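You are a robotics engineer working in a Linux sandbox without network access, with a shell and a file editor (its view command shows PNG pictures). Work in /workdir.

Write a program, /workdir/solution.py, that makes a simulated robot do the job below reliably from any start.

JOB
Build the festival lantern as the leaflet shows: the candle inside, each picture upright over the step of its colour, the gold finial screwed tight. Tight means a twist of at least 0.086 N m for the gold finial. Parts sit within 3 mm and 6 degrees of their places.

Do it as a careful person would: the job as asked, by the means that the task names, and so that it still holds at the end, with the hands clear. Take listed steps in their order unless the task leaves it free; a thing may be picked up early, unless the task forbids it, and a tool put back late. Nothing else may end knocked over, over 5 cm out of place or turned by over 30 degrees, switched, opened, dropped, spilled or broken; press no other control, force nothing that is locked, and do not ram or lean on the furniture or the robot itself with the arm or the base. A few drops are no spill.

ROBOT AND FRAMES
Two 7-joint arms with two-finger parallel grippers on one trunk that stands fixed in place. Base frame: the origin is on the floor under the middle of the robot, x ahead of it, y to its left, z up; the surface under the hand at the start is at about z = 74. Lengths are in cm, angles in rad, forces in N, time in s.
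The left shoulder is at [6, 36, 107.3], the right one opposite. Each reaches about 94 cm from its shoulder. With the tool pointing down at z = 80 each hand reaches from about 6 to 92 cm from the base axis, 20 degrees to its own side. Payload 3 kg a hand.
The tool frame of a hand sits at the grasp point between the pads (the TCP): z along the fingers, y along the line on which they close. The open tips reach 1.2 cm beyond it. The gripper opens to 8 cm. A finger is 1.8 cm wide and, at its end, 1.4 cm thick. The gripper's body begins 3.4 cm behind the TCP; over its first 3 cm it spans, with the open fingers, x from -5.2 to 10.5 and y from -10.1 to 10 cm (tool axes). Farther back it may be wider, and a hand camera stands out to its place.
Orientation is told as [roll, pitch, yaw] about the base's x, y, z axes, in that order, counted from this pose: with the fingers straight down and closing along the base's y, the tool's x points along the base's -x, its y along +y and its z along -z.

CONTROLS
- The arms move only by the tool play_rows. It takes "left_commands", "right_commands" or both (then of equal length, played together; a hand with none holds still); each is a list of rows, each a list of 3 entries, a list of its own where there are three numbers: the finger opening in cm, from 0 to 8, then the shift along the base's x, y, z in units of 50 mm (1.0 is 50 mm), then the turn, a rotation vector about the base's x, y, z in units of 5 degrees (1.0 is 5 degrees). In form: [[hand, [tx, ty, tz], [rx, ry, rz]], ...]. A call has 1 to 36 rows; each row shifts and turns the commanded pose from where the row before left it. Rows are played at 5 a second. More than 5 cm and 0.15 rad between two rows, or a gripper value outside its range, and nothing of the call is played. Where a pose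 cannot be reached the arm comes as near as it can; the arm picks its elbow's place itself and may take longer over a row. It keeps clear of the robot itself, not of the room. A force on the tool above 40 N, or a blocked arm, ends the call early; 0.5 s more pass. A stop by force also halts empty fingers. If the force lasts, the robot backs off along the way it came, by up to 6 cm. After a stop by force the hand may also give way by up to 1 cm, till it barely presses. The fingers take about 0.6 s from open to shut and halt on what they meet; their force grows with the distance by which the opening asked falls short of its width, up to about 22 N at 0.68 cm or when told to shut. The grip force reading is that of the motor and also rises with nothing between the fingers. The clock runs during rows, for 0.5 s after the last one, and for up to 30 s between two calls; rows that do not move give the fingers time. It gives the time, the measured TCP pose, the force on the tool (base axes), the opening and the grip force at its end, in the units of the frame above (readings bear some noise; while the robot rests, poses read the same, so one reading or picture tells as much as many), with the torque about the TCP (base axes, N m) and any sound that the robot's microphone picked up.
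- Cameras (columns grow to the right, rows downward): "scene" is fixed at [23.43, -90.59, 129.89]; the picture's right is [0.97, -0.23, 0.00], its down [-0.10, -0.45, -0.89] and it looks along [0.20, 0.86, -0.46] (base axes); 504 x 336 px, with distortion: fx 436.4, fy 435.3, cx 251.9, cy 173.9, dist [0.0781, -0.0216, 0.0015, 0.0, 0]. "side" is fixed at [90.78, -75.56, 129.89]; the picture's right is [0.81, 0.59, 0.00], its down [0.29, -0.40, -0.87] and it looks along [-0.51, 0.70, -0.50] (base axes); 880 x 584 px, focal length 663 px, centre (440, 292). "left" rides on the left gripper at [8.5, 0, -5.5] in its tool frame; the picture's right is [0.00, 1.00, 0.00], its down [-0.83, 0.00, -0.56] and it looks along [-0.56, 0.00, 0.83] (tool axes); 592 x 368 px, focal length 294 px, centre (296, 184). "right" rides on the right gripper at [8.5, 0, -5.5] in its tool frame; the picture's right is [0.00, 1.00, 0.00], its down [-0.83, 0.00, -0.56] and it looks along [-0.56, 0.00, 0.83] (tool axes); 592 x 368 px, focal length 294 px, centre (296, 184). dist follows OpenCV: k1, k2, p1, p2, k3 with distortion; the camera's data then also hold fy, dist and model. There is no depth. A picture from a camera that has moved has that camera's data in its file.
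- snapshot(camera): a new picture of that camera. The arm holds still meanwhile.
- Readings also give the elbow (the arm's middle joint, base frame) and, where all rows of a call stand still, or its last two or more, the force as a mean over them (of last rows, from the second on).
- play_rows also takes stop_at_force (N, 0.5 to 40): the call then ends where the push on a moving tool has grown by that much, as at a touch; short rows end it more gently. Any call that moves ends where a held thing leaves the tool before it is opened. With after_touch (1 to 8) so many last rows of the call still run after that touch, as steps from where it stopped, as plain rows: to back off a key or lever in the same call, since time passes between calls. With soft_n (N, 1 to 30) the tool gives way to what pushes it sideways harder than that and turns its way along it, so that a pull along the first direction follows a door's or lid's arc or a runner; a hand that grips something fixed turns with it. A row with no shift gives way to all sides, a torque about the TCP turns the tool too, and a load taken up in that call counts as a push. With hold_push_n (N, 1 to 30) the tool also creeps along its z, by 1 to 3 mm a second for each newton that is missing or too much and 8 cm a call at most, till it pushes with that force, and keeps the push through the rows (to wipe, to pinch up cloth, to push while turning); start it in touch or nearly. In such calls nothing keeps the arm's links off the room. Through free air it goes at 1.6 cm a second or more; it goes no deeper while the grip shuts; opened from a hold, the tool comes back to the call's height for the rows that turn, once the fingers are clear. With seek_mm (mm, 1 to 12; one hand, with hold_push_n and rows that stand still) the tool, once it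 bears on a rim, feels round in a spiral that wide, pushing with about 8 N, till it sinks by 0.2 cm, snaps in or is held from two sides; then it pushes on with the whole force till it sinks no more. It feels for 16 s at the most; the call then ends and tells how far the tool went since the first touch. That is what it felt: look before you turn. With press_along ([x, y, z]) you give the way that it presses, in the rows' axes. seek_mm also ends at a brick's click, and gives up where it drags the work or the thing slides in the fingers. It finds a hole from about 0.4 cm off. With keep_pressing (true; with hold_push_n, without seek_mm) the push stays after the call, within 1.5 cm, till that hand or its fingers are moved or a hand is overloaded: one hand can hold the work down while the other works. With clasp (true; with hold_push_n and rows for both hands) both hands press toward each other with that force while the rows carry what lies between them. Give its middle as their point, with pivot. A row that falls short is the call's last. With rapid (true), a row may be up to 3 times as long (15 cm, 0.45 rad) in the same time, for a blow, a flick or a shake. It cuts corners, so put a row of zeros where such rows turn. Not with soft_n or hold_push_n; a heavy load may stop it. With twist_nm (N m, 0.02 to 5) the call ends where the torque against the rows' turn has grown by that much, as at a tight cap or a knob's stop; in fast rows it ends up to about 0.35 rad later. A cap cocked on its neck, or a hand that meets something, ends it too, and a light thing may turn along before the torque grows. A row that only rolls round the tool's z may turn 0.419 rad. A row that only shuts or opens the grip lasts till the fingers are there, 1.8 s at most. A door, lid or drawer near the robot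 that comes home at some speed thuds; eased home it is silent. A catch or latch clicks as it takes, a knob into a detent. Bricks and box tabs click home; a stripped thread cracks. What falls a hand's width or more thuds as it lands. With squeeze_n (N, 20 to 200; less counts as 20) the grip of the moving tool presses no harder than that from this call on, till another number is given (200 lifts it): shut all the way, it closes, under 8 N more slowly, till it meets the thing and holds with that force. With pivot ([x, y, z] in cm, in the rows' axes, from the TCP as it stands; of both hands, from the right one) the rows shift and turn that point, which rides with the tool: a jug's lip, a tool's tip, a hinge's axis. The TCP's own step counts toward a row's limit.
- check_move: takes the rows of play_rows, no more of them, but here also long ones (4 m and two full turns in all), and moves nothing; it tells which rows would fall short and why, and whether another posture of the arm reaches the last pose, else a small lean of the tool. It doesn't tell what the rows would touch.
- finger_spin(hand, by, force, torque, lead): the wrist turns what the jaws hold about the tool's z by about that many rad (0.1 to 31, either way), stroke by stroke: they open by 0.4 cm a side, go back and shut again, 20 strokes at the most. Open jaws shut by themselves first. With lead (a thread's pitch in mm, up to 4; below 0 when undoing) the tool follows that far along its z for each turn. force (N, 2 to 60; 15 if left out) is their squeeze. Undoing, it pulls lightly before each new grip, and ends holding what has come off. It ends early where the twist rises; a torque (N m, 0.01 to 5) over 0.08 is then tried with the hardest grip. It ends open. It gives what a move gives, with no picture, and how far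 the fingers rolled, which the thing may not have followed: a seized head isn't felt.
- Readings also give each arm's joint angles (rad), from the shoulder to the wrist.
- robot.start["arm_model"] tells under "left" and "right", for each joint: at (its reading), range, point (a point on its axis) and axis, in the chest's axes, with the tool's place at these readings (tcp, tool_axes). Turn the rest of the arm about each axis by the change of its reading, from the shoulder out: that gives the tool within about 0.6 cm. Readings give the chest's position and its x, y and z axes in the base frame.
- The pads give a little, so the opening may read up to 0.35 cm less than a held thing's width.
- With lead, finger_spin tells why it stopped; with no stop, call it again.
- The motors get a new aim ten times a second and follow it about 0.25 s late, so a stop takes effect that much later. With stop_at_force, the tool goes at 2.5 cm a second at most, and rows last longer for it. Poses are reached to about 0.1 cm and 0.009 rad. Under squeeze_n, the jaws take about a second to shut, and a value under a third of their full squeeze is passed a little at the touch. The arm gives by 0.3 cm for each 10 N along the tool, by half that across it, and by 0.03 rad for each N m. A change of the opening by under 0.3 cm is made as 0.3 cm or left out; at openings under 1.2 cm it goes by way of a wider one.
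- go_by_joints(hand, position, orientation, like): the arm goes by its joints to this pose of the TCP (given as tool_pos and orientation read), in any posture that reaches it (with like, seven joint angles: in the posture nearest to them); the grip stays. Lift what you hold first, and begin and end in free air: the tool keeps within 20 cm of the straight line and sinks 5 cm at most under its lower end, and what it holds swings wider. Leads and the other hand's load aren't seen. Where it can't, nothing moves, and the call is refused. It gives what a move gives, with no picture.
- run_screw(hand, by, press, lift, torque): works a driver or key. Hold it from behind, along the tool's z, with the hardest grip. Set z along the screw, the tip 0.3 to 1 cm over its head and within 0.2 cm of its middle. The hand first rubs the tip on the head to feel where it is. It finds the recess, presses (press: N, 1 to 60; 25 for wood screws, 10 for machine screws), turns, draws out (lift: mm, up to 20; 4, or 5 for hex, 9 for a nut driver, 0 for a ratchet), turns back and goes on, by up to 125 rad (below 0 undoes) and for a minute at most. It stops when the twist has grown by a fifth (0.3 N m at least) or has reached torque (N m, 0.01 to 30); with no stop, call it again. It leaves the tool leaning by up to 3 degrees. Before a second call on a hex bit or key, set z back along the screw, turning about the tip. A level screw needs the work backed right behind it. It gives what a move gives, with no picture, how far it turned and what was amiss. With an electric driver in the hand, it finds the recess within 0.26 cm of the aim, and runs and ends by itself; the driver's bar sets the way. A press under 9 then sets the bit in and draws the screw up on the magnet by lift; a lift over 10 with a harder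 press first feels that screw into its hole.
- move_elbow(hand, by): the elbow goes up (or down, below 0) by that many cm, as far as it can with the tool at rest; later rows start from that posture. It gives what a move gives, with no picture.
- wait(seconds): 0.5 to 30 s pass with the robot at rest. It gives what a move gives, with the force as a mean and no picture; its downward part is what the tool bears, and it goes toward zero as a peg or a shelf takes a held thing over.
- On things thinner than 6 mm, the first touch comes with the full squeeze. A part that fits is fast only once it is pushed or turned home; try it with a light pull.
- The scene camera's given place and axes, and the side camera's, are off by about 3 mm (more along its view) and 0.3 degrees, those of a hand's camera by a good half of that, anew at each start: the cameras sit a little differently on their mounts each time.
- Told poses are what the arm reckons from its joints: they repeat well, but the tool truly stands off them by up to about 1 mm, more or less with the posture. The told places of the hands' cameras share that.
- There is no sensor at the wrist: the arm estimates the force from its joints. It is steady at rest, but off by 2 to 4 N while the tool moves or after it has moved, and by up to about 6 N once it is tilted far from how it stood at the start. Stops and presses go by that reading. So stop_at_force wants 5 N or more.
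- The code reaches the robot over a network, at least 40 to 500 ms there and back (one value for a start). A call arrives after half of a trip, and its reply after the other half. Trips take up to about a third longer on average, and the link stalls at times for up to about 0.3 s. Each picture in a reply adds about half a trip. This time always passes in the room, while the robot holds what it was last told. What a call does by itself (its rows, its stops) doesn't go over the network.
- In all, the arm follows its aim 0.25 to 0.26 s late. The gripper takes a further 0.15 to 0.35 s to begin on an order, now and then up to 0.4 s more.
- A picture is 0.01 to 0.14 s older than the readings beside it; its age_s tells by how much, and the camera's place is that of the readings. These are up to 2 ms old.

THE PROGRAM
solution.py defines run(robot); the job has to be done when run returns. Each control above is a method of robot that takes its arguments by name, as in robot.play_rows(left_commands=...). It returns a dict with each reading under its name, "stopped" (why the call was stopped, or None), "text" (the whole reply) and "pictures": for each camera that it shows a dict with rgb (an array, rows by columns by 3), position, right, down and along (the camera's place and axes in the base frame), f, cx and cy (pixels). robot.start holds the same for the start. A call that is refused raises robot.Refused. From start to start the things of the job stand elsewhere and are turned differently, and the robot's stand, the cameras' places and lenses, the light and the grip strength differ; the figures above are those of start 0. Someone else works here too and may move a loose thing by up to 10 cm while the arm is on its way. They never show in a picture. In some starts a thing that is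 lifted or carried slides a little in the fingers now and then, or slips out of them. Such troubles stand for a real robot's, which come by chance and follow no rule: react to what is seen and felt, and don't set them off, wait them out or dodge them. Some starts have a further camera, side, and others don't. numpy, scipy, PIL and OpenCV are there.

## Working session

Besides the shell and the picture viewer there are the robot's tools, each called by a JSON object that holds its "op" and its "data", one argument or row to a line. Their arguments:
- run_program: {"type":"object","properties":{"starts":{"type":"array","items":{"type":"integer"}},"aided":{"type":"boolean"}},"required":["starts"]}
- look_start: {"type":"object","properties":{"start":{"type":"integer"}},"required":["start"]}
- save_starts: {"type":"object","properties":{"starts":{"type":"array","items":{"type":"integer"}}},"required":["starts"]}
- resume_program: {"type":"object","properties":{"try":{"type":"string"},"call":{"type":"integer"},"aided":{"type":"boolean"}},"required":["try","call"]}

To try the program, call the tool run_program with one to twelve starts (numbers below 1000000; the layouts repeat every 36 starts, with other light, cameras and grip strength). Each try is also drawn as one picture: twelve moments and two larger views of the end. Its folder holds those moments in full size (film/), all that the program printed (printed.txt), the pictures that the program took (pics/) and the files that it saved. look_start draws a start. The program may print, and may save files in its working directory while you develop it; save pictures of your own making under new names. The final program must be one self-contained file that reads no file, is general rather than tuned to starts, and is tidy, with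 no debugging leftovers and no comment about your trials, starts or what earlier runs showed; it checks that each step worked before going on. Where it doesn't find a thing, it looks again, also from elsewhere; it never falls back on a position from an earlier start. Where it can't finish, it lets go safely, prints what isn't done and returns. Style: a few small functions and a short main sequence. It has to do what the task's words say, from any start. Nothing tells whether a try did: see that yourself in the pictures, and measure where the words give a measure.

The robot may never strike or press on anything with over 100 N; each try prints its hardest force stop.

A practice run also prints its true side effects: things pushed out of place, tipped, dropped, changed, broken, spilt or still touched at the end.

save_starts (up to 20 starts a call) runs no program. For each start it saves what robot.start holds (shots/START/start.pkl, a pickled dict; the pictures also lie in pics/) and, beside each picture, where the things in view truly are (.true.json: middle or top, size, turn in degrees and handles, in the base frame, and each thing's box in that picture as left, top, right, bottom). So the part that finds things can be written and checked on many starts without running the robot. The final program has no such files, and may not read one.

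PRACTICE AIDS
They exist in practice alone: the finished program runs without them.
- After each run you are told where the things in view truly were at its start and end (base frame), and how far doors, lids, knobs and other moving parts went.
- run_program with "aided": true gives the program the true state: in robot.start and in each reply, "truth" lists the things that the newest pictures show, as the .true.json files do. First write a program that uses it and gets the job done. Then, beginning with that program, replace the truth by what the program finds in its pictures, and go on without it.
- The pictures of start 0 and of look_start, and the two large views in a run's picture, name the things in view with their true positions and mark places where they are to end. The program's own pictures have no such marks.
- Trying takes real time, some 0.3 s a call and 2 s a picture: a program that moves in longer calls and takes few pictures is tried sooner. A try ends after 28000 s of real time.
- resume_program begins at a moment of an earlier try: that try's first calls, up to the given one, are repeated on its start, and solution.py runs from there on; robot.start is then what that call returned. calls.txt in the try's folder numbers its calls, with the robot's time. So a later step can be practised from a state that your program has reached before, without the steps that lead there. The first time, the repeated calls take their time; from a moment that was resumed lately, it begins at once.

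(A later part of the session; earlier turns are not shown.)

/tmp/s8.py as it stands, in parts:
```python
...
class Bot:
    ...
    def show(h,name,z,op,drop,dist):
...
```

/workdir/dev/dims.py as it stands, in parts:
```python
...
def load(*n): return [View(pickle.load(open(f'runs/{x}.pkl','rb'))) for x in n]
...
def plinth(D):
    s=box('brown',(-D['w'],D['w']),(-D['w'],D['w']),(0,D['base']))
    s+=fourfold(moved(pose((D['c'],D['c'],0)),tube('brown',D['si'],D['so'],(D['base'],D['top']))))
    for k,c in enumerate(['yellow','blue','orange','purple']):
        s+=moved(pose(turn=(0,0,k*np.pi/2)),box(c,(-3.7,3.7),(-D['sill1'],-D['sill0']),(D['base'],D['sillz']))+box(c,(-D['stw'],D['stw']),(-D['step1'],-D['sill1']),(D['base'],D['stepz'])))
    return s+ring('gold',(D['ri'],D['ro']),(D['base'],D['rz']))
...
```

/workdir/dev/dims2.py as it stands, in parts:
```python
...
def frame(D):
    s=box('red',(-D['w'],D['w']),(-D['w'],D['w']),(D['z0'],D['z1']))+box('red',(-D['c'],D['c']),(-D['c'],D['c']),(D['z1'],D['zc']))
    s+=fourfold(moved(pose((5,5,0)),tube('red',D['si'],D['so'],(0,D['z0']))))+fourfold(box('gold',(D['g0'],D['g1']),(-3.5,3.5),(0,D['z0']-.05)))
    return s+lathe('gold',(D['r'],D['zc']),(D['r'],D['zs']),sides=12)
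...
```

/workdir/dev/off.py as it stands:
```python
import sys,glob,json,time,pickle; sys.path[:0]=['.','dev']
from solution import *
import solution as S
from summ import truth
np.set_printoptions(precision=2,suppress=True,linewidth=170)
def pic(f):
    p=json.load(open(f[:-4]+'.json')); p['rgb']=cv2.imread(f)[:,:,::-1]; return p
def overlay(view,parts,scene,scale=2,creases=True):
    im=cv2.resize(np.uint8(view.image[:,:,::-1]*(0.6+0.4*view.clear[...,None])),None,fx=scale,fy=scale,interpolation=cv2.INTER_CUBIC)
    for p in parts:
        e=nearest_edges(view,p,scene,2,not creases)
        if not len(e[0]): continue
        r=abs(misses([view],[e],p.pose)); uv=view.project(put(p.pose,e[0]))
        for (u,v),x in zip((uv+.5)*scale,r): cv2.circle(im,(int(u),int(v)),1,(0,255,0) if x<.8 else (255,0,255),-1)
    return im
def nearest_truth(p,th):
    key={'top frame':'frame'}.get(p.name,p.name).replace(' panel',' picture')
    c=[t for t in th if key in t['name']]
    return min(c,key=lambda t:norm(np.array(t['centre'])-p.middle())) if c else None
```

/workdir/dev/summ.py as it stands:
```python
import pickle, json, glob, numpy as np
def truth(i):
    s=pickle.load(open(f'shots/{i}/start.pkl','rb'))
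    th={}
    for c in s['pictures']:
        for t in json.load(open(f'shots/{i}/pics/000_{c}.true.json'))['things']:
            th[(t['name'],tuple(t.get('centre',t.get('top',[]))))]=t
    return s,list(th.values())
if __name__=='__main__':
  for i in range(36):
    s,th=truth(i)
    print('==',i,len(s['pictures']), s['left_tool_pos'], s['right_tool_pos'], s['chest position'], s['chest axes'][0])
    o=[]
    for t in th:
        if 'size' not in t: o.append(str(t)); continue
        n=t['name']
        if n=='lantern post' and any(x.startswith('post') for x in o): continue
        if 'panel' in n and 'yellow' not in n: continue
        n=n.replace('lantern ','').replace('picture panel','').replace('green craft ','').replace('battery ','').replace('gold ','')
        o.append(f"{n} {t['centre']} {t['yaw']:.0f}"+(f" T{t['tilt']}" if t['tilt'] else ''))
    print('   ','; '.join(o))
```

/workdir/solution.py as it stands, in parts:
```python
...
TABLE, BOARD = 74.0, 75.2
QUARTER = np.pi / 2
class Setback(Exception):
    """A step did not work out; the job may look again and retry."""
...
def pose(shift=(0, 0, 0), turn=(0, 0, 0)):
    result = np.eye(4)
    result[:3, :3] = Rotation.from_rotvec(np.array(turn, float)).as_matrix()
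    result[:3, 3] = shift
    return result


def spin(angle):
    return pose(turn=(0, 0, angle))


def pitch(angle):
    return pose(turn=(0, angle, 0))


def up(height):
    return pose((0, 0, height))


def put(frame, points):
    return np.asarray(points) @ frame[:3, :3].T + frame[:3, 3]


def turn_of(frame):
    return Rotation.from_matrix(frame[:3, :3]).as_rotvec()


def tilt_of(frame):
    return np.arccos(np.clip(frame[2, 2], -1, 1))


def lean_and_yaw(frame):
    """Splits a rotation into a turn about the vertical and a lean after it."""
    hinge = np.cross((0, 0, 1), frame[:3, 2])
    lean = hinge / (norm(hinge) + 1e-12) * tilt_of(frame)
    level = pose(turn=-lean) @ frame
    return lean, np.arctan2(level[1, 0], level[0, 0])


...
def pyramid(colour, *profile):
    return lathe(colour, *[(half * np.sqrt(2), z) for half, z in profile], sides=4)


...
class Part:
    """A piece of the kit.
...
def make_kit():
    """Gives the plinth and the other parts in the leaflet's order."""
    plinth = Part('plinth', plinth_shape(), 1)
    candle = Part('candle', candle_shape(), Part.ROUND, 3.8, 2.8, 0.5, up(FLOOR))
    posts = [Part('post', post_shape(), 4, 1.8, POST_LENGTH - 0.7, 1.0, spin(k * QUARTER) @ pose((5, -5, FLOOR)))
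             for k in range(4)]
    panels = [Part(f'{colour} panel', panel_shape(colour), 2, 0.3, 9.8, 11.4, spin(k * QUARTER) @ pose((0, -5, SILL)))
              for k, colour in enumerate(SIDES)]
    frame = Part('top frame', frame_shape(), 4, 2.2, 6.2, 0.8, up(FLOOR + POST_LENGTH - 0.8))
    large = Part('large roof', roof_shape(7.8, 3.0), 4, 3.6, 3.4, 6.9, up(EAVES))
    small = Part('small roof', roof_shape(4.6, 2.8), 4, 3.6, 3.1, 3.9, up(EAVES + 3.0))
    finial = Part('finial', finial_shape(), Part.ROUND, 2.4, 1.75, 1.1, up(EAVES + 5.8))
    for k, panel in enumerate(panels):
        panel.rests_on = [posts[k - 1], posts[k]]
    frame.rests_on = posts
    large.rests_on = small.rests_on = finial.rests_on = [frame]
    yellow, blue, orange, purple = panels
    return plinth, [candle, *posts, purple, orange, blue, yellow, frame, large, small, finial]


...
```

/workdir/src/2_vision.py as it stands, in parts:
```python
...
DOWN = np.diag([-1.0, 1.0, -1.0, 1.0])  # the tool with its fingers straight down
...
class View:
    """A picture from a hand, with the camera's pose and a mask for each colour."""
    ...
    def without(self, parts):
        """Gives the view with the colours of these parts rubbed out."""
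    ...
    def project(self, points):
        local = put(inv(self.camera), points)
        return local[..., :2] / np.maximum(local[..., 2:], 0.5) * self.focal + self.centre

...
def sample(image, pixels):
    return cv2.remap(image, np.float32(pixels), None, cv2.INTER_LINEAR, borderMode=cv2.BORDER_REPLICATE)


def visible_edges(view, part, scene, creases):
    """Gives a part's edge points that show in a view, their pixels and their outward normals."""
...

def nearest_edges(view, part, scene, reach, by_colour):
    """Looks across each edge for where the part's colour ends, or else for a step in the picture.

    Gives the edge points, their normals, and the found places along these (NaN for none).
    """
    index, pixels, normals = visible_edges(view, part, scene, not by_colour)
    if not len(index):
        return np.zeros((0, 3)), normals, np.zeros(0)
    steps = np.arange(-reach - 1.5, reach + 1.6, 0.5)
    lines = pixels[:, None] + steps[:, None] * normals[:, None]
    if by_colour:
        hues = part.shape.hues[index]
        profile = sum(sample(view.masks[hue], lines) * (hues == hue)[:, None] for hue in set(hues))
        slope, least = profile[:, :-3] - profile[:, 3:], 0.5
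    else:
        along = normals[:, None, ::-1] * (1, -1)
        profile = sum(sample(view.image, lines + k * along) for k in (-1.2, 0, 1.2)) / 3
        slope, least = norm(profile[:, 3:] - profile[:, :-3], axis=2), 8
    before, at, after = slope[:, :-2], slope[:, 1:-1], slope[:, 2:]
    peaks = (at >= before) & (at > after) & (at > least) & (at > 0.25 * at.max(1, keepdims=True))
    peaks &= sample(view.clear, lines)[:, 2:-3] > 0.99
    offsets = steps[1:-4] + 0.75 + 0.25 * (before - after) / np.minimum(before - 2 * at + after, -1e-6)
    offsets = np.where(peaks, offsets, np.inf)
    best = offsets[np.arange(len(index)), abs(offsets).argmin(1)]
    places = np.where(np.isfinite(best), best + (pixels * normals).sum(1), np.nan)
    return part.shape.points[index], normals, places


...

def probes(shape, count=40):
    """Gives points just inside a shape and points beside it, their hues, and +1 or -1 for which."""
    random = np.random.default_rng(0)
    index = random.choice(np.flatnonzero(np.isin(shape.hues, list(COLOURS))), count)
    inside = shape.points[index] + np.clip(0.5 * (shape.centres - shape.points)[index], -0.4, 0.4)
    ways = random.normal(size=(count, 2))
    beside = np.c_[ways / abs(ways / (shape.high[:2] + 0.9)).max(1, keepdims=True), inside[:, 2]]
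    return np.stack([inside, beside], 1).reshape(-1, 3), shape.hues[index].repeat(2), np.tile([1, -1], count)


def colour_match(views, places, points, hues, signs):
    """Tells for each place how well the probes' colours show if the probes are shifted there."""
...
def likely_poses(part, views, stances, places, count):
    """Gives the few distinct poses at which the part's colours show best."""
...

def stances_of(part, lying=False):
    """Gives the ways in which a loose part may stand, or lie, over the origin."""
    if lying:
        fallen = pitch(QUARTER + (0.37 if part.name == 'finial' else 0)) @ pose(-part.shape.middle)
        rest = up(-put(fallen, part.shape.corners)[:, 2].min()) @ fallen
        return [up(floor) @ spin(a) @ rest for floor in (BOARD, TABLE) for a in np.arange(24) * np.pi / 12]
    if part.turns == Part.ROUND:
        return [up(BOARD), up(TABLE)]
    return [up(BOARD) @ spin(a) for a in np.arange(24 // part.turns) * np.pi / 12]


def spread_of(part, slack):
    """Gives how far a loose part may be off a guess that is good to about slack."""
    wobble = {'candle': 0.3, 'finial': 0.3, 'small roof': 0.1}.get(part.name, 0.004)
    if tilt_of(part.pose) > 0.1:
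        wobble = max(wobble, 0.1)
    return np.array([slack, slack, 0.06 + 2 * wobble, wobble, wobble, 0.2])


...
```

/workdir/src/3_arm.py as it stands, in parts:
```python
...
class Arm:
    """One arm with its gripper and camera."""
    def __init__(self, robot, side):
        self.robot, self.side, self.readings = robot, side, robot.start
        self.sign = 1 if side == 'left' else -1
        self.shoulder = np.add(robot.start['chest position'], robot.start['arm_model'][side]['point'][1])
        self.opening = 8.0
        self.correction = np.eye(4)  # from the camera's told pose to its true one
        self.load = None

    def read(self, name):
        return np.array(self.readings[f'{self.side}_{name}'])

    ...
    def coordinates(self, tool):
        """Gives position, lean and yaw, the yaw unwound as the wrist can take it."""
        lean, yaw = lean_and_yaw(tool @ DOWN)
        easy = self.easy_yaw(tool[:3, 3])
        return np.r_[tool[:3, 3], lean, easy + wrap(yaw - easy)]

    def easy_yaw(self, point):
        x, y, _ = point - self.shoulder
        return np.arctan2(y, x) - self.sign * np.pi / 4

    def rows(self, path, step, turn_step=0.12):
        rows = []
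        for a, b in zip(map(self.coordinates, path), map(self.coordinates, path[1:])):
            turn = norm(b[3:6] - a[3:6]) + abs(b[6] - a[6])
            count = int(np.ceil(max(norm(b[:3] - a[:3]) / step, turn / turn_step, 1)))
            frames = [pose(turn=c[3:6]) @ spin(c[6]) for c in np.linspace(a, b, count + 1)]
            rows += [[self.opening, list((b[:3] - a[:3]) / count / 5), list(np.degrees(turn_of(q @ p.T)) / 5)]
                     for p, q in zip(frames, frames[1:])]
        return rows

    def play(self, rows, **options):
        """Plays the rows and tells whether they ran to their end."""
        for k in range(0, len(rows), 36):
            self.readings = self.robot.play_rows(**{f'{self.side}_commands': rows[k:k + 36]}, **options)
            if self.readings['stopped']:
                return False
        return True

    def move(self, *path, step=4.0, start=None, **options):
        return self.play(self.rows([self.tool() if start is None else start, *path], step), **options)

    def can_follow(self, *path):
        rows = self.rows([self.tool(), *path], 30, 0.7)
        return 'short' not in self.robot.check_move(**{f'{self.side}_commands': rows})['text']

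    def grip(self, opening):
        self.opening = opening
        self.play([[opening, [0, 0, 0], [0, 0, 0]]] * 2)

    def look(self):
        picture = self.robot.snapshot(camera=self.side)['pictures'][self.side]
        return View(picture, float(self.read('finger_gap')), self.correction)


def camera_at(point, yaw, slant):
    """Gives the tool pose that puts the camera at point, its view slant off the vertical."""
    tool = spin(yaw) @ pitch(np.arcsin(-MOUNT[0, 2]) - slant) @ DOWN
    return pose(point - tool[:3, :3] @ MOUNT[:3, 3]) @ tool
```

```bash
cd /workdir; python - <<'E'
s=open('src/2_vision.py').read()
a=s.index("def nearest_edges(")
s=s[:a]+'''def nearest_edges(view, part, scene, stage):
    """Looks across each edge for where the part's colour ends, or else for a step in the picture.

    Gives the edge points, their normals, and the places found along these (NaN for none),
    both scaled so that a miss of 1 is the stage's whole reach.
    """
    width, reach = stage
    by_colour = width > 0
    reach = max(reach, min(30, width * view.focal / norm(part.middle() - view.camera[:3, 3])))
    index, pixels, normals = visible_edges(view, part, scene, not by_colour)
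    if not len(index):
        return np.zeros((0, 3)), normals, np.zeros(0)
    steps = np.arange(-reach - 1.5, reach + 1.6, 0.5)
    lines = pixels[:, None] + steps[:, None] * normals[:, None]
    if by_colour:
        hues = part.shape.hues[index]
        profile = sum(sample(view.masks[hue], lines) * (hues == hue)[:, None] for hue in set(hues))
        slope, least = profile[:, :-3] - profile[:, 3:], 0.5
    else:
        along = normals[:, None, ::-1] * (1, -1)
        profile = sum(sample(view.image, lines + k * along) for k in (-1.2, 0, 1.2)) / 3
        slope, least = norm(profile[:, 3:] - profile[:, :-3], axis=2), 8
    before, at, after = slope[:, :-2], slope[:, 1:-1], slope[:, 2:]
    peaks = (at >= before) & (at > after) & (at > least) & (at > 0.25 * at.max(1, keepdims=True))
    peaks &= sample(view.clear, lines)[:, 2:-3] > 0.99
    offsets = steps[1:-4] + 0.75 + 0.25 * (before - after) / np.minimum(before - 2 * at + after, -1e-6)
    offsets = np.where(peaks, offsets, np.inf)
    best = offsets[np.arange(len(index)), abs(offsets).argmin(1)]
    places = np.where(np.isfinite(best), best + (pixels * normals).sum(1), np.nan)
    return part.shape.points[index], normals / reach, places / reach


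def misses(views, edges, frame):
    """Gives how far each edge point is off if its part stands at frame."""
    return np.concatenate([(view.project(put(frame, points)) * normals).sum(1) - places
                           for view, (points, normals, places) in zip(views, edges)])


def settle(errors_of, change):
    """Finds the change, in units of its spread, that best removes the errors, outliers aside."""
    def residuals(change):
        errors = 4 * errors_of(change)
        errors = errors[np.isfinite(errors)]
        return np.r_[np.sign(errors) * np.sqrt(np.log1p(errors ** 2) * min(1, 100 / (len(errors) + 1))), change]

    return least_squares(residuals, change, method='lm', ftol=1e-4).x


OUTLINE = ((0.9, 8), (0.5, 5), (0.25, 3.5))  # reach in cm, and at least in pixels
DETAIL = ((0, 4), (0, 2.5), (0, 1.5))


def fit(part, views, scene, spread, stages=OUTLINE + DETAIL, about=None):
    """Moves a part onto its edges in the views.

    spread tells how far it may be off along and round the axes of the frame about.
    """
    about = part.pose @ pose(part.shape.middle) if about is None else about
    local, change = inv(about) @ part.pose, np.zeros(6)

    def placed(change):
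        return about @ pose(*(change * spread).reshape(2, 3)) @ local

    for stage in stages:
        edges = [nearest_edges(view, part, scene, stage) for view in views]
        change = settle(lambda change: misses(views, edges, placed(change)), change)
        part.pose = placed(change)


def outline_match(part, views, scene):
    """Gives the share of the part's outline that shows where it should, and how long that outline is."""
    edges = [nearest_edges(view, part, scene, (0.16, 3)) for view in views]
    errors = misses(views, edges, part.pose)
    return (abs(errors) < 0.75).sum() / (len(errors) + 5), len(errors)


def find_correction(plinth, views, scene):
    """Works out from several views of the plinth how the camera truly sits on its hand."""
    spread = np.array([1, 1, 0.2, 0.002, 0.002, 0.1, 0.25, 0.25, 0.3, 0.004, 0.004, 0.004])
    guess, change = plinth.pose, np.zeros(12)

    def placed(change):
        shift, turn, camera_shift, camera_turn = (change * spread).reshape(4, 3)
        for view in views:
            view.camera = view.told @ pose(camera_shift, camera_turn)
        return guess @ pose(shift, turn)

    for stage in OUTLINE + DETAIL + DETAIL[-1:]:
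        edges = [nearest_edges(view, plinth, scene, stage) for view in views]
        change = settle(lambda change: misses(views, edges, placed(change)), change)
        plinth.pose = placed(change)
    return inv(views[0].told) @ views[0].camera


'''+s[s.index("def probes("):s.index("def stances_of(")]+'''def stances_of(part):
    """Gives the ways in which a loose part may stand, lean on the board's edge or lie."""
    def turned(stance, count, whole=2 * np.pi):
        return [spin(k * whole / count) @ stance for k in range(count)]

    def resting(angle, floor):
        stance = pitch(angle) @ pose(-part.shape.middle)
        return up(floor - put(stance, part.shape.corners)[:, 2].min()) @ stance

    if part.turns == Part.ROUND:
        lying = 1.94 if part.name == 'finial' else QUARTER
        return [up(BOARD), up(TABLE), *turned(resting(0.45, TABLE), 8),
                *turned(resting(lying, BOARD), 12), *turned(resting(lying, TABLE), 12)]
    return turned(up(BOARD), 24 // part.turns, 2 * np.pi / part.turns)


def spread_of(part, slack):
    """Gives how far a loose part may be off a guess that is good to about slack."""
    wobble = {'candle': 0.2, 'finial': 0.2, 'small roof': 0.1}.get(part.name, 0.004)
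    return np.array([slack, slack, 0.06 + 3 * wobble, wobble, wobble, 0.2])


def search(part, views, scene, near=None):
    """Finds a part near a point, or anywhere on the table, and gives how well it matches (0 to 2)."""
    step = 1.0 if part.shape.high[:2].min() > 2 else 0.5
    places = np.mgrid[16:88:step, -52:54:step, :1].reshape(3, -1).T
    if near is not None:
        places = places[norm((places - near)[:, :2], axis=1) < 12]
    rest = [view.without(other for other in scene if other is not part) for view in views]
    points, hues, signs = probes(part.shape)
    results = []
    for part.pose in likely_poses(part, rest, stances_of(part), places, 6):
        fit(part, rest, scene, spread_of(part, 1), OUTLINE + OUTLINE[-1:])
        colours = colour_match(rest, np.zeros((1, 3)), put(part.pose, points), hues, signs)[0]
        results.append((outline_match(part, rest, scene)[0] + colours, part.pose))
    score, part.pose = max(results, key=lambda result: result[0])
    fit(part, views, scene, spread_of(part, 0.2), DETAIL)
    return score
'''
open('src/2_vision.py','w').write(s)

s=open('src/3_arm.py').read()
s=s.replace('''        self.load = None
''','''        self.load = self.hold = None  # the part in the fingers, and its pose in the tool's frame
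''')
s=s.replace('''            if self.readings['stopped']:
                return False
        return True
''','''            if self.load and self.read('finger_gap') < max(self.load.width - 0.6, 0.1):
                part, self.load = self.load, None
                raise Setback(f'the {part.name} left the fingers')
            if self.readings['stopped']:
                return False
        return True
''')
s=s.replace('''    def rows(self, path, step, turn_step=0.12):
        rows = []
        for a, b in zip(map(self.coordinates, path), map(self.coordinates, path[1:])):
            turn = norm(b[3:6] - a[3:6]) + abs(b[6] - a[6])
            count = int(np.ceil(max(norm(b[:3] - a[:3]) / step, turn / turn_step, 1)))
            frames = [pose(turn=c[3:6]) @ spin(c[6]) for c in np.linspace(a, b, count + 1)]
            rows += [[self.opening, list((b[:3] - a[:3]) / count / 5), list(np.degrees(turn_of(q @ p.T)) / 5)]
                     for p, q in zip(frames, frames[1:])]
        return rows
''','''    def waypoints(self, path, step, turn_step=0.12):
        frames = [path[0]]
        for a, b in zip(map(self.coordinates, path), map(self.coordinates, path[1:])):
            turn = norm(b[3:6] - a[3:6]) + abs(b[6] - a[6])
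            count = int(np.ceil(max(norm(b[:3] - a[:3]) / step, turn / turn_step, 1e-6)))
            frames += [pose(c[:3], c[3:6]) @ spin(c[6]) @ DOWN for c in np.linspace(a, b, count + 1)[1:]]
        return frames

    def rows(self, path, *steps):
        frames = self.waypoints(path, *steps)
        return [[self.opening, list((b - a)[:3, 3] / 5), list(np.degrees(turn_of(b @ inv(a))) / 5)]
                for a, b in zip(frames, frames[1:])]

    def strain(self, tool):
        """Rates how awkward a pose is for the arm; above about 15 it is hardly in reach."""
        reach = tool[:3, 3] - 20.7 * tool[:3, 2] - self.shoulder
        along = reach @ tool[:3, 2]
        stretch = np.hypot(norm(reach - along * tool[:3, 2]) - 8.8, along)
        twist = self.coordinates(tool)[6] - self.easy_yaw(tool[:3, 3])
        return ((max(stretch - 62, 0) / 2.2) ** 2 + (max(28 - stretch, 0) / 3) ** 2 + (twist / 1.5) ** 4
                + (tilt_of(tool @ DOWN) / 0.4) ** 2 + (max(-self.sign * tool[1, 3] - 8, 0) / 8) ** 2)

    def outline(self):
        """Gives balls (x, y, z, radius) that fill the arm, from its foot to its hand."""
        tool = self.tool()
        joints = [self.shoulder * (1, 1, 0) + (0, 0, TABLE), self.shoulder, self.read('elbow'),
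                  put(tool, (0, 0, -24)), put(tool, (0, 0, -7))]
        return np.insert(np.vstack([np.linspace(a, b, 9) for a, b in zip(joints, joints[1:])]), 3, 9, axis=1)
''')
s+='''

def hand_boxes(opening):
    """Gives boxes (lowest and highest corner) that hold the hand, in the tool's frame."""
    half = opening / 2
    return np.array([[(-1, half, -1), (1, half + 1.45, 1.2)], [(-1, -half - 1.45, -1), (1, -half, 1.2)],
                     [(-1.2, -half - 2.7, -3.4), (1.2, half + 2.7, -1)], [(-3.1, -10.2, -12), (3.1, 10.2, -3.4)],
                     [(-5.2, -1.8, -12), (10.5, 1.8, -3.5)], [(-7, -7, -32), (7, 7, -12)]])


def clearance(tool, boxes, balls):
    """Gives the least distance from boxes that ride on the tool to the balls and the board."""
    local = put(inv(tool), balls[:, :3])[:, None]
    gaps = norm(np.maximum(np.maximum(boxes[:, 0] - local, local - boxes[:, 1]), 0), axis=2) - balls[:, 3:]
    floors = tool[2, 3] + (boxes * tool[2, :3]).min(1).sum(1) - BOARD
    return min(gaps.min(), floors[2:].min(), floors[:2].min() + BOARD - TABLE + 0.3)
'''
open('src/3_arm.py','w').write(s)
E
cat > src/4_job.py <<'E'


# ---------------------------------------------------------------- the job

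HOVER = 0.6  # how far above its first contact a part is lined up
FIRM = np.array([0.2, 0.2, 0.08, 0.003, 0.003, 0.03])  # spread of a part that stands in the lantern
GRIPPED = np.array([0.1, 0.06, 0.3, 0.008, 0.03, 0.008])  # spread of a part in the fingers


def backed(tool, distance):
    return tool @ up(-distance)


def at_height(tool, height):
    return up(max(height - tool[2, 3], 0)) @ tool


def apart(a, b):
    """Gives the distance and the angle between two poses."""
    return norm((a - b)[:3, 3]), norm(turn_of(inv(a) @ b))


def variants(part):
    return [spin(2 * np.pi * k / part.turns) for k in range(part.turns)]


def tidy_pose(part):
    """Stands a part that is nearly upright straight, and turns a round one so that its y is level."""
    lean, yaw = lean_and_yaw(part.pose)
    if norm(lean) < 0.08:
        lean = np.zeros(3)
    if part.turns == Part.ROUND:
        yaw = np.arctan2(-lean[0], lean[1])
    part.pose = pose(part.middle(), lean) @ spin(yaw) @ pose(-part.shape.middle)


class Job:
    def __init__(self, robot):
        self.robot = robot
        self.arms = [Arm(robot, 'left'), Arm(robot, 'right')]
        self.plinth, self.parts = make_kit()

    def scene(self):
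        return [part for part in (self.plinth, *self.parts) if part.pose is not None]

    # ------------------------------------------------------------ getting about

    def obstacles(self, arm, skip=None):
        points = [put(part.pose, np.vstack([part.shape.corners, part.shape.points[::3]]))
                  for part in self.scene() if part not in (skip, arm.load)]
        feet = [other.outline()[:9] for other in self.arms]
        return np.vstack([np.insert(cloud, 3, 0, axis=1) for cloud in points] + feet)

    def travel(self, arm, goal):
        """Goes up, across as low as is safe, and down to the goal."""
        for other in self.arms:
            if other is not arm and apart(other.tool(), self.parking(other))[0] > 2:
                self.cross(other, self.parking(other))
        self.cross(arm, goal)

    def parking(self, arm):
        return pose((48, 42 * arm.sign - 4, 117)) @ DOWN

    def cross(self, arm, goal):
        start, boxes, balls = arm.tool(), hand_boxes(8), self.obstacles(arm)
        if arm.load:
            held = put(arm.hold, arm.load.shape.corners)
            boxes = np.vstack([boxes, [[held.min(0), held.max(0)]]])
        for height in np.arange(max(start[2, 3], goal[2, 3]), 118, 1.5).tolist() + [118]:
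            leg = [at_height(start, height), at_height(goal, height)]
            if all(clearance(tool, boxes, balls) > 1.8 for tool in arm.waypoints(leg, 2, 0.2)):
                break
        if not arm.move(*leg, goal, step=3 if arm.load else 4):
            raise Setback(f'the {arm.side} arm was stopped on its way')

    def look_at(self, arm, point, turn, slant, distance):
        """Takes a picture of a point, from the arm's side of it turned by turn."""
        x, y, _ = point - arm.shoulder
        yaw = np.arctan2(y, x) + turn
        eye = point + put(spin(yaw) @ pitch(-slant), (0, 0, distance))
        self.travel(arm, camera_at(eye, yaw, slant))
        return arm.look()

    # ------------------------------------------------------------ finding things

    def survey(self, wanted):
        """Looks over the table, from elsewhere too if need be, till the wanted parts are found."""
        wanted = sorted(wanted, key=lambda part: -part.shape.high[:2].min())
        for part in wanted:
            part.pose = None
        views = []
        for spots, least in ((((38, 19, 0.1), (46, 19, 0.5)), 1.0), (((30, 8, 0.15), (48, 28, 0.1)), 0.8)):
            for arm, (x, y, slant) in product(self.arms, spots):
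                self.travel(arm, camera_at(np.array([x, y * arm.sign, 118]), 0, slant))
                views.append(arm.look())
            for part in wanted:
                if part.pose is None and search(part, views, self.scene()) < least:
                    part.pose = None
            if all(part.pose is not None for part in wanted):
                return

    def calibrate(self, arm):
        """Finds how the arm's camera sits on its hand, from four views of the plinth."""
        middle = self.plinth.middle()
        views = [self.look_at(arm, middle, *spot)
                 for spot in ((0, 0.45, 32), (-0.9, 0.6, 24), (0, 0.85, 27), (0.9, 0.6, 24))]
        correction = find_correction(self.plinth, views, self.scene())
        if min(outline_match(self.plinth, [view], self.scene())[0] for view in views) < 0.7:
            raise Setback('the plinth did not stay where it was')
        arm.correction = correction

    def locate(self, arm, part):
        """Measures a loose part that the hand hovers over."""
        views = [arm.look()]
        if part.turns == Part.ROUND or part.name == 'small roof':
            self.travel(arm, up(2) @ arm.tool() @ pose((0, -7 * arm.sign, 0)))
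            views.append(arm.look())
        if search(part, views, self.scene(), part.middle()) < 0.9:
            raise Setback(f'the {part.name} is not where it was')
        tidy_pose(part)

    def measure_lantern(self, view, part):
        """Updates the lantern's pose and that of what the part will rest on."""
        base = self.parts[-4] if self.parts[-4].seated else self.plinth
        before = base.pose
        if outline_match(base, [view], self.scene())[1] > 60:
            fit(base, [view], self.scene(), FIRM)
            if outline_match(base, [view], self.scene())[0] < 0.55:
                raise Setback('the lantern is not where it was')
        for other in self.scene():
            if other is not base and (other.seated or other is self.plinth):
                other.pose = base.pose @ inv(before) @ other.pose
        for post in part.rests_on:
            if post is not base and outline_match(post, [view], self.scene())[1] > 15:
                fit(post, [view], self.scene(), (0.08, 0.08, 0.03, 0.01, 0.01, 0.04), OUTLINE[-1:] + DETAIL, post.pose)

    def seat_of(self, part):
        """Gives where the part belongs, going by the tops of what it rests on."""
        seat = self.plinth.pose @ part.seat
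        if not part.rests_on:
            return seat
        tops = [pyramid('', (1, other.shape.high[2]))[0][1] for other in part.rests_on]
        meant = np.vstack([put(self.plinth.pose @ other.seat, top) for other, top in zip(part.rests_on, tops)])
        found = np.vstack([put(other.pose, top) for other, top in zip(part.rests_on, tops)])
        a, b = meant - meant.mean(0), found - found.mean(0)
        angle = np.arctan2(np.cross(a, b)[:, 2].sum(), (a * b)[:, :2].sum())
        return pose(found.mean(0)) @ spin(angle) @ pose(-meant.mean(0)) @ seat

    # ------------------------------------------------------------ handling

    def plan(self, part, goal, pitches):
        """Chooses the arm, its grasp in the part's frame, and the part's turn at the goal."""
        options = []
        boxes = hand_boxes(part.width + 2)
        for arm in self.arms:
            balls = self.obstacles(arm, part)

            def cost(tool, rise):
                strain = max(arm.strain(tool), arm.strain(up(rise) @ tool))
                if strain > 25:
                    return np.inf
                room = min(clearance(frame, boxes, balls) for frame in (tool, backed(tool, 4), backed(tool, 8), up(5) @ tool))
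                return strain + (4 * max(1.2 - room, 0) if room > 0.25 else np.inf)

            for angle in pitches:
                grasp = up(part.grip + 0.9 * abs(np.sin(angle))) @ pitch(angle) @ DOWN
                takes = [cost(part.pose @ turn @ grasp, 12) for turn in variants(part)]
                gives = [cost(goal @ turn @ grasp, part.depth + 3) for turn in variants(part)]
                options += [(take + give + (angle / 0.12) ** 2, arm, first @ grasp, last @ inv(first))
                            for (take, first), (give, last)
                            in product(zip(takes, variants(part)), zip(gives, variants(part)))]
        for total, arm, grasp, turn in sorted(options, key=lambda option: option[0])[:12]:
            take, give = part.pose @ grasp, goal @ turn @ grasp
            if np.isfinite(total) and arm.can_follow(backed(take, 7), take, up(12) @ take, up(part.depth + 3) @ give, give):
                return arm, grasp, turn
        raise Setback(f'no hand can bring the {part.name} to its place')

    def pick(self, arm, part, grasp):
        """Goes down round the part, makes sure that it is still there, grips and lifts it."""
        self.travel(arm, backed(part.pose @ grasp, 6))
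        arm.grip(part.width + 2)
        for _ in range(3):
            arrived = arm.move(part.pose @ grasp, step=0.4, stop_at_force=10)
            view = arm.look()
            fit(part, [view], self.scene(), FIRM)
            if outline_match(part, [view], self.scene())[0] < 0.5:
                break
            if apart(view.tool, part.pose @ grasp)[0] < 0.15:
                arm.grip(0)
                if abs(arm.read('finger_gap') - part.width) > min(0.4, 0.7 * part.width):
                    break
                arm.load, arm.hold, part.seated = part, inv(grasp), False
                arm.move(up(2) @ arm.tool(), step=0.7)
                return
        self.let_go(arm, part)
        raise Setback(f'could not get hold of the {part.name}')

    def let_go(self, arm, part):
        arm.load = None
        arm.grip(part.width + 2)
        arm.move(backed(arm.tool(), 6), step=1.5)

    def measure_hold(self, arm):
        """Takes a picture and finds in it how the part sits in the fingers."""
        view, part = arm.look(), arm.load
        part.pose = view.tool @ arm.hold
        fit(part, [view], self.scene(), GRIPPED, about=view.tool)
        arm.hold = inv(view.tool) @ part.pose
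        return view

    def line_up(self, arm, turn):
        """Brings the held part right over its seat, and gives how far it has to go down."""
        part = arm.load
        for attempt in range(6):
            view = self.measure_hold(arm)
            self.measure_lantern(view, part)
            goal = up(part.depth + HOVER) @ self.seat_of(part) @ turn
            if part.turns == Part.ROUND:
                goal = goal @ spin(lean_and_yaw(inv(goal) @ part.pose)[1])
            shift, angle = (goal - part.pose)[:3, 3], apart(goal, part.pose)[1]
            if norm(shift[:2]) < 0.025 + 0.005 * attempt and angle < 0.012 and abs(shift[2]) < 0.3:
                break
            arm.move((goal @ inv(part.pose) if angle > 0.007 else pose(shift)) @ view.tool, start=view.tool, step=0.5)
        return part.depth + HOVER - shift[2]

    def lower(self, arm, distance):
        """Goes straight down till something bears, and gives how much of the way is left."""
        end = up(-distance) @ arm.tool()
        arm.move(up(-0.1) @ end, step=0.25, stop_at_force=8)
        return (arm.tool() - end)[2, 3]

    def insert(self, arm, turn):
        part = arm.load
        self.travel(arm, up(part.depth + HOVER + 0.5) @ self.seat_of(part) @ turn @ inv(arm.hold))
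        for _ in range(4):
            distance = self.line_up(arm, turn)
            left = self.lower(arm, distance)
            if left < 0.3:
                return
            arm.move(up(distance - left) @ arm.tool(), step=0.5)
        raise Setback(f'the {part.name} does not go in')

    def check_seated(self, arm, part):
        view = arm.look()
        part.pose = seat = self.seat_of(part)
        self.measure_lantern(view, part)
        part.pose = seat = self.seat_of(part)
        fit(part, [view], self.scene(), (0.15, 0.15, 0.15, 0.02, 0.02, 0.05))
        distance, angle = apart(seat @ pose(part.shape.middle), part.pose @ pose(part.shape.middle))
        if distance > 0.3 or angle > 0.09 or outline_match(part, [view], self.scene())[0] < 0.5:
            raise Setback(f'the {part.name} does not sit in its place')
        part.seated = True

    def install(self, part):
        pitches = (0, -0.13, 0.13, -0.26, 0.26, -0.42, 0.42)
        arm, grasp, turn = self.plan(part, self.seat_of(part), pitches)
        if part.name in ('top frame', 'large roof', 'small roof'):
            self.travel(arm, up(part.depth + 3) @ self.seat_of(part) @ turn @ grasp)
            self.measure_lantern(arm.look(), part)
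        self.travel(arm, backed(part.pose @ grasp, 7))
        arm.grip(part.width + 2)
        self.locate(arm, part)
        arm, grasp, turn = self.plan(part, self.seat_of(part), pitches)
        self.pick(arm, part, grasp)
        self.measure_hold(arm)
        self.insert(arm, turn)
        self.let_go(arm, part)
        self.check_seated(arm, part)
E
cat > dev/dbg.py <<'E'


# ---- development only
import pickle as _pk, time as _tm, functools as _ft
np.set_printoptions(precision=3,suppress=True,linewidth=200)
_N=[0]; _pic=[0]
class _Rob:
    def __init__(s,r): s._r=r; s.start=r.start; s.Refused=r.Refused
    def __getattr__(s,n):
        f=getattr(s._r,n)
        def g(**k):
            r=f(**k); _N[0]+=1
            if n=='check_move' and 'short' in r['text']: print(f'   [{_N[0]}] check:',r['text'][:150])
            if r.get('stopped'): print(f'   [{_N[0]}] STOP',r['stopped'][:90],[r.get(h+'_wrist_force') for h in('left','right')])
            if n=='finger_spin' or 'twist_nm' in k or 'seek_mm' in k: print(f'   [{_N[0]}]',n,r['text'][:330].replace('\n',' | '))
            return r
        return g
def _tw(T): return np.r_[T[:3,3],turn_of(T)]
_fit=fit; _insearch=[0]; _shots={}
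def fit(part,views,scene,spread,stages=OUTLINE+DETAIL,about=None):
    p0=part.pose; _fit(part,views,scene,spread,stages,about)
    if _insearch[0]: return
    m,n=outline_match(part,views,scene); e=misses(views,[nearest_edges(v,part,scene,(0,1.5)) for v in views],part.pose)
    print(f'   [{_N[0]}] fit {part.name}{" (held)" if np.array_equal(spread,GRIPPED) else ""} d={_tw(inv(p0)@part.pose)} out={m:.2f}/{n} det={(abs(e)<.5).mean() if len(e) else 0:.2f}/{len(e)}')
    _keep(part,views,scene,p0)
def _keep(part,views,scene,p0):
    _shots.setdefault(_N[0],[]).append(dict(name=part.name,i=([_job.plinth]+_job.parts).index(part),before=p0,after=part.pose,poses=[p.pose for p in [_job.plinth]+_job.parts],views=[v.n for v in views],corr=[inv(v.told)@v.camera for v in views]))
_search=search
def search(part,views,scene,near=None):
    _insearch[0]=1; p0=part.pose; s=_search(part,views,scene,near); _insearch[0]=0
    print(f'   [{_N[0]}] search {part.name} {s:.2f} at {part.middle()} tilt {np.degrees(tilt_of(part.pose)):.1f} yaw {np.degrees(lean_and_yaw(part.pose)[1]):.1f}'); _keep(part,views,scene,p0); return s
_look=Arm.look; _views={}
def _look2(s):
    p=s.robot.snapshot(camera=s.side)['pictures'][s.side]; v=View(p,float(s.read('finger_gap')),s.correction); v.n=_N[0]
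    _pk.dump((p,float(s.read('finger_gap'))),open(f'v{v.n:04d}.pkl','wb')); return v
Arm.look=_look2
def _log(cls,name,show):
    f=getattr(cls,name,None)
    if f is None: return
    def g(s,*a,**k):
        try: r=f(s,*a,**k)
        except Setback as e: print(f'[{_N[0]}] {name} SETBACK {e}'); raise
        print(f'[{_N[0]}] {name}',show(s,r,*a)); return r
    setattr(cls,name,g)
def _desc(a,T): c=a.coordinates(T); return f'{c[:3].round(1)} lean {np.degrees(norm(c[3:6])):.0f} yaw {np.degrees(c[6]):.0f} strain {a.strain(T):.1f}'
_log(Job,'plan',lambda s,r,p,g,*a:f'{p.name}: {r[0].side} take {_desc(r[0],p.pose@r[1])} give {_desc(r[0],g@r[2]@r[1])}')
_log(Job,'calibrate',lambda s,r,a:f'{_tw(a.correction)} plinth {_tw(s.plinth.pose)}')
_log(Job,'pick',lambda s,r,a,*x:f"gap {a.read('finger_gap')} force {a.read('grip_force')}")
_log(Job,'line_up',lambda s,r,a,t:f"{r} off {_tw(inv(s.seat_of(a.load)@t)@a.load.pose)} f {a.read('wrist_force')}")
_log(Job,'lower',lambda s,r,a,*x:f"left {r:.2f} f {a.read('wrist_force')} tq {a.read('wrist_torque')}")
_log(Job,'check_seated',lambda s,r,a,p:f"{p.name} {_tw(inv(s.plinth.pose@p.seat)@p.pose)}")
def _ckpt(tag):
    _pk.dump(dict(n=_N[0],poses=[(p.pose,p.seated,p.seat) for p in [_job.plinth]+_job.parts],corr=[a.correction for a in _job.arms],op=[a.opening for a in _job.arms]),open(f'ck{_N[0]:04d}.pkl','wb')); print(f'=== checkpoint {_N[0]} {tag}')
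    _pk.dump(_shots,open('shots.pkl','wb'))
def _load(job,f):
    c=_pk.load(open(f,'rb')); _N[0]=c['n']
    for p,(a,b,st) in zip([job.plinth]+job.parts,c['poses']): p.pose,p.seated,p.seat=a,b,st
    for a,x,o in zip(job.arms,c['corr'],c['op']): a.correction,a.opening=x,o
_init=Job.__init__
def _init2(s,robot):
    global _job; _job=s; _init(s,robot)
Job.__init__=_init2
E
cat > dev/t_run.py <<'E'
def run(robot):
    job=Job(_Rob(robot))
    try:
        for a in job.arms: a.move(at_height(a.tool(),110))
        job.survey([job.plinth,*job.parts])
        for a in job.arms: job.calibrate(a)
        _ckpt('calibrated')
        for p in job.parts[:-1]:
            job.install(p); _ckpt(p.name)
    finally: _pk.dump(_shots,open('shots.pkl','wb'))
E
cat src/[1-4]*.py dev/dbg.py dev/t_run.py > solution.py; sed -i 's/nearest_edges(view,p,scene,2,not creases)/nearest_edges(view,p,scene,(0 if creases else .01,2))/; s/x<.8 else/x<.4 else/' dev/off.py; python -c "import solution"; python dev/summ.py | grep '^==' | cut -c1-70 | head -12
```

```text
== 0 4 [51.45, 12.67, 108.71] [54.25, -27.63, 100.32] [0.01, 0.01, 107
== 1 4 [54.01, 26.79, 105.11] [59.68, -27.97, 104.85] [-0.01, -0.02, 1
== 2 4 [59.89, 20.55, 107.85] [65.27, -20.89, 109.52] [-0.0, 0.02, 107
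== 3 4 [66.61, 19.87, 105.94] [59.97, -27.51, 99.39] [-0.01, 0.0, 107.
== 4 4 [48.57, 17.2, 103.54] [49.68, -21.93, 103.3] [0.0, -0.0, 107.28
== 5 4 [63.2, 19.52, 110.17] [48.37, -24.14, 105.17] [-0.01, -0.01, 10
== 6 4 [45.74, 26.85, 105.32] [54.6, -16.52, 104.43] [0.01, 0.0, 107.3
== 7 4 [58.03, 34.41, 110.09] [62.9, -12.66, 109.05] [0.02, 0.0, 107.3
== 8 4 [54.3, 17.08, 104.04] [53.59, -22.74, 103.19] [-0.0, 0.01, 107.
== 9 4 [49.9, 19.26, 108.23] [54.31, -24.09, 109.67] [0.01, -0.01, 107
== 10 4 [48.01, 27.72, 99.56] [53.35, -15.1, 106.3] [0.03, -0.0, 107.3
== 11 4 [40.61, 32.4, 101.01] [57.25, -10.62, 107.84] [-0.01, -0.01, 1
```

{"op": "run_program", "data": {
  "starts": [7]
}}

```text
start 7: the program crashed; ended at 122 s after 81 calls; force stops 0; side effects: none; picture: runs/012_start7/film.png
truly, at the start (base frame, cm): lantern plinth middle [51.9, 3.6, 76.4], turned -89.0 degrees; battery candle middle [30.3, 15.0, 77.8], turned 27.0 degrees; lantern post middle [36.3, 35.8, 81.4], turned -89.0 degrees; lantern post middle [36.4, 29.8, 81.4], turned -89.0 degrees; lantern post middle [36.5, 23.8, 81.4], turned -89.0 degrees; lantern post middle [36.7, 17.8, 81.4], turned -89.0 degrees; yellow picture panel middle [36.2, -12.7, 80.4], turned 1.0 degrees; blue picture panel middle [36.3, -18.3, 80.4], turned 1.0 degrees; orange picture panel middle [36.4, -23.9, 80.4], turned 1.0 degrees; purple picture panel middle [36.5, -29.5, 80.4], turned 1.0 degrees; top frame middle [54.1, 21.4, 79.3], turned -89.0 degrees; large roof middle [58.7, -20.0, 76.7], turned -76.0 degrees; small roof middle [48.5, 39.9, 76.6], turned -74.0 degrees; gold finial middle [30.9, 2.1, 76.8], turned -39.0 degrees; lantern leaflet middle [80.3, 30.3, 87.3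], turned -99.0 degrees; green craft board middle [45.9, 3.5, 75.3], turned -89.0 degrees
truly, at the end (base frame, cm): lantern plinth middle [51.9, 3.6, 76.4], turned -89.0 degrees; battery candle middle [51.9, 3.6, 79.4], turned 27.0 degrees; lantern post middle [36.3, 35.8, 81.4], turned -89.0 degrees; lantern post middle [36.4, 29.8, 81.4], turned -89.0 degrees; lantern post middle [36.5, 23.8, 81.4], turned -89.0 degrees; lantern post middle [36.7, 17.8, 81.4], turned -89.0 degrees; yellow picture panel middle [36.2, -12.7, 80.4], turned 1.0 degrees; blue picture panel middle [36.3, -18.3, 80.4], turned 1.0 degrees; orange picture panel middle [36.4, -23.9, 80.4], turned 1.0 degrees; purple picture panel middle [36.5, -29.5, 80.4], turned 1.0 degrees; top frame middle [54.1, 21.4, 79.3], turned -89.0 degrees; large roof middle [58.7, -20.0, 76.7], turned -76.0 degrees; small roof middle [48.5, 39.9, 76.6], turned -74.0 degrees; gold finial middle [30.9, 2.1, 76.8], turned -39.0 degrees; green craft board middle [45.9, 3.5, 75.3], turned -89.0 degrees
clear posture reaches the last pose 
   [60] check: left hand would fall short: row 6, 7, 8, 9 (row 6: the arm would meet the other arm; short by 3.3 cm and 0.244 rad; no clear posture reaches the last 
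   [61] check: left hand would fall short: row 6, 7 (row 6: the arm would meet the other arm; short by 19.4 cm and 0.035 rad; no clear posture reaches the last pose 
   [62] check: left hand would fall short: row 6, 7, 8, 9 (row 6: the arm would meet the other arm; short by 3.1 cm and 0.209 rad; no clear posture reaches the last 
[63] plan post: right take [36.7 17.7 86.9] lean 0 yaw 89 strain 1.5 give [47.  -1.4 88.5] lean 0 yaw 91 strain 0.0
   [66] search post 1.25 at [36.721 17.966 81.374] tilt 0.2 yaw 83.0
   [67] check: left hand would fall short: row 2, 3, 4, 5, 6, 7 (row 2: the arm would meet the other arm; short by 10.1 cm and 0.524 rad; no clear posture reaches th
   [68] check: left hand would fall short: row 2, 3, 4, 5, 6, 7, 8, 9 (row 2: the arm would meet the other arm; short by 10.1 cm and 0.524 rad; no clear posture reac
   [69] check: left hand would fall short: row 1, 2, 3, 4, 5, 6, 7 (row 1: the arm would meet the other arm; short by 0.3 cm and 0.017 rad; another posture of the ar
   [70] check: left hand would fall short: row 2, 3, 4, 5, 6, 7, 8, 9 (row 2: the arm would meet the other arm; short by 10.1 cm and 0.524 rad; no clear posture reac
[71] plan post: right take [36.7 18.  86.9] lean 0 yaw 83 strain 1.6 give [47.  -1.4 88.5] lean 0 yaw 91 strain 0.0
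   [75] fit post d=[-0.115  0.04   0.149 -0.001 -0.001  0.043] out=0.76/99 det=0.76/201
   [77] fit post d=[ 0.047  0.063 -0.01   0.005  0.     0.088] out=0.81/102 det=0.85/201
   [79] fit post d=[ 0.077 -0.01  -0.061 -0.001  0.003  0.012] out=0.83/101 det=0.88/203
[81] pick SETBACK could not get hold of the post
Traceback (most recent call last):
  File "solution.py", line 971, in run
    job.install(p); _ckpt(p.name)
    ~~~~~~~~~~~^^^
  File "solution.py", line 896, in install
    self.pick(arm, part, grasp)
    ~~~~~~~~~^^^^^^^^^^^^^^^^^^
  File "solution.py", line 941, in g
    try: r=f(s,*a,**k)
           ~^^^^^^^^^^
  File "solution.py", line 828, in pick
    raise Setback(f'could not get hold of the {part.name}')
<run_path>.Setback: could not get hold of the post
```

```bash
cd /workdir; d=$(ls -d runs/* | tail -1); cut -c1-220 $d/printed.txt | head -120
```

```text
   [12] search large roof 1.71 at [ 58.691 -19.839  76.69 ] tilt 0.5 yaw 13.7
   [12] search plinth 1.89 at [51.88   3.682 76.526] tilt 0.1 yaw -89.0
   [12] search top frame 1.81 at [54.071 21.428 79.457] tilt 0.4 yaw 1.0
   [12] search small roof 1.47 at [48.523 39.862 76.454] tilt 0.4 yaw 106.1
   [12] search candle 1.57 at [30.334 15.    78.003] tilt 0.9 yaw 8.5
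   [12] search finial 1.70 at [30.977  2.186 76.938] tilt 2.9 yaw 2.4
   [12] search post 1.51 at [36.676 17.733 81.388] tilt 0.3 yaw 88.9
   [12] search post 1.47 at [36.477 29.774 81.38 ] tilt 0.3 yaw 92.5
   [12] search post 1.45 at [36.593 23.787 81.393] tilt 0.4 yaw 91.8
   [12] search post 1.36 at [36.354 36.319 81.396] tilt 0.3 yaw 91.7
   [12] search purple panel 1.19 at [ 36.419 -29.365  80.351] tilt 0.5 yaw -179.0
   [12] search orange panel 1.10 at [ 36.315 -23.725  80.455] tilt 0.1 yaw 1.0
   [12] search blue panel 1.12 at [ 36.266 -18.047  80.429] tilt 0.5 yaw 1.1
   [12] search yellow panel 1.33 at [ 36.189 -12.501  80.555] tilt 0.4 yaw 1.3
[21] calibrate [ 0.056 -0.26   0.002 -0.005 -0.    -0.001] plinth [51.906  3.618 75.035 -0.001  0.001 -1.554]
[30] calibrate [-0.064 -0.016 -0.169 -0.001 -0.    -0.   ] plinth [51.856  3.684 75.298 -0.001  0.002 -1.553]
=== checkpoint 30 calibrated
[31] plan candle: right take [30.3 15.  78.3] lean 8 yaw 68 strain 0.9 give [51.9  3.7 79.6] lean 8 yaw 151 strain 0.4
   [36] search candle 1.64 at [30.273 15.115 77.842] tilt 1.3 yaw 48.7
[37] plan candle: right take [30.3 15.1 78. ] lean 0 yaw 60 strain 0.9 give [51.9  3.7 79.5] lean 0 yaw 61 strain 0.0
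   [41] fit candle d=[ 0.039  0.074  0.054 -0.002  0.     0.01 ] out=0.87/78 det=0.47/100
[43] pick gap 3.74 force 22.2
   [44] fit candle (held) d=[ 0.102  0.167  0.01   0.043 -0.021  0.002] out=0.89/57 det=0.57/69
   [46] fit candle (held) d=[ 0.    -0.004  0.002 -0.001  0.004  0.001] out=0.87/55 det=0.52/69
   [46] fit plinth d=[ 0.053  0.002  0.018 -0.001 -0.    -0.   ] out=0.90/220 det=0.93/630
   [48] fit candle (held) d=[ 0.004  0.002 -0.     0.009 -0.007 -0.   ] out=0.90/56 det=0.52/69
   [48] fit plinth d=[-0.016  0.018  0.022  0.     0.001 -0.   ] out=0.89/214 det=0.93/641
   [50] fit candle (held) d=[-0.011 -0.007  0.005 -0.008  0.007 -0.001] out=0.85/57 det=0.57/69
   [50] fit plinth d=[-0.008  0.007 -0.024 -0.    -0.     0.   ] out=0.89/214 det=0.90/637
   [52] fit candle (held) d=[-0.006  0.018 -0.009  0.004  0.003  0.001] out=0.87/56 det=0.61/69
   [52] fit plinth d=[-0.007 -0.005  0.004  0.     0.    -0.001] out=0.89/217 det=0.91/639
   [54] fit candle (held) d=[ 0.    -0.01   0.005 -0.002 -0.001  0.   ] out=0.87/56 det=0.58/69
   [54] fit plinth d=[-0.003 -0.003 -0.001  0.     0.     0.   ] out=0.89/216 det=0.92/639
[54] line_up 1.120295390805103 off [ 0.02   0.022  1.12  -0.003  0.001  0.004] f [ 0.7 -0.9  0.7]
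[55] lower left 0.05 f [ 2.7 -1.8  4.7] tq [ 0.26 -0.09  0.07]
   [58] fit plinth d=[-0.004 -0.015  0.023 -0.    -0.001  0.   ] out=0.91/311 det=0.94/857
   [58] fit candle d=[ 0.109 -0.045  0.148  0.003 -0.033  0.003] out=0.88/78 det=0.83/112
[58] check_seated candle [ 0.109 -0.045  0.148  0.003 -0.033  0.003]
=== checkpoint 58 candle
   [59] check: left hand would fall short: row 6, 7 (row 6: the arm would meet the other arm; short by 18.4 cm and 0.017 rad; no clear posture reaches the last pose 
   [60] check: left hand would fall short: row 6, 7, 8, 9 (row 6: the arm would meet the other arm; short by 3.3 cm and 0.244 rad; no clear posture reaches the last 
   [61] check: left hand would fall short: row 6, 7 (row 6: the arm would meet the other arm; short by 19.4 cm and 0.035 rad; no clear posture reaches the last pose 
   [62] check: left hand would fall short: row 6, 7, 8, 9 (row 6: the arm would meet the other arm; short by 3.1 cm and 0.209 rad; no clear posture reaches the last 
[63] plan post: right take [36.7 17.7 86.9] lean 0 yaw 89 strain 1.5 give [47.  -1.4 88.5] lean 0 yaw 91 strain 0.0
   [66] search post 1.25 at [36.721 17.966 81.374] tilt 0.2 yaw 83.0
   [67] check: left hand would fall short: row 2, 3, 4, 5, 6, 7 (row 2: the arm would meet the other arm; short by 10.1 cm and 0.524 rad; no clear posture reaches th
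   [68] check: left hand would fall short: row 2, 3, 4, 5, 6, 7, 8, 9 (row 2: the arm would meet the other arm; short by 10.1 cm and 0.524 rad; no clear posture reac
   [69] check: left hand would fall short: row 1, 2, 3, 4, 5, 6, 7 (row 1: the arm would meet the other arm; short by 0.3 cm and 0.017 rad; another posture of the ar
   [70] check: left hand would fall short: row 2, 3, 4, 5, 6, 7, 8, 9 (row 2: the arm would meet the other arm; short by 10.1 cm and 0.524 rad; no clear posture reac
[71] plan post: right take [36.7 18.  86.9] lean 0 yaw 83 strain 1.6 give [47.  -1.4 88.5] lean 0 yaw 91 strain 0.0
   [75] fit post d=[-0.115  0.04   0.149 -0.001 -0.001  0.043] out=0.76/99 det=0.76/201
   [77] fit post d=[ 0.047  0.063 -0.01   0.005  0.     0.088] out=0.81/102 det=0.85/201
   [79] fit post d=[ 0.077 -0.01  -0.061 -0.001  0.003  0.012] out=0.83/101 det=0.88/203
[81] pick SETBACK could not get hold of the post
Traceback (most recent call last):
  File "solution.py", line 971, in run
    job.install(p); _ckpt(p.name)
    ~~~~~~~~~~~^^^
  File "solution.py", line 896, in install
    self.pick(arm, part, grasp)
    ~~~~~~~~~^^^^^^^^^^^^^^^^^^
  File "solution.py", line 941, in g
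    try: r=f(s,*a,**k)
           ~^^^^^^^^^^
  File "solution.py", line 828, in pick
    raise Setback(f'could not get hold of the {part.name}')
<run_path>.Setback: could not get hold of the post
```

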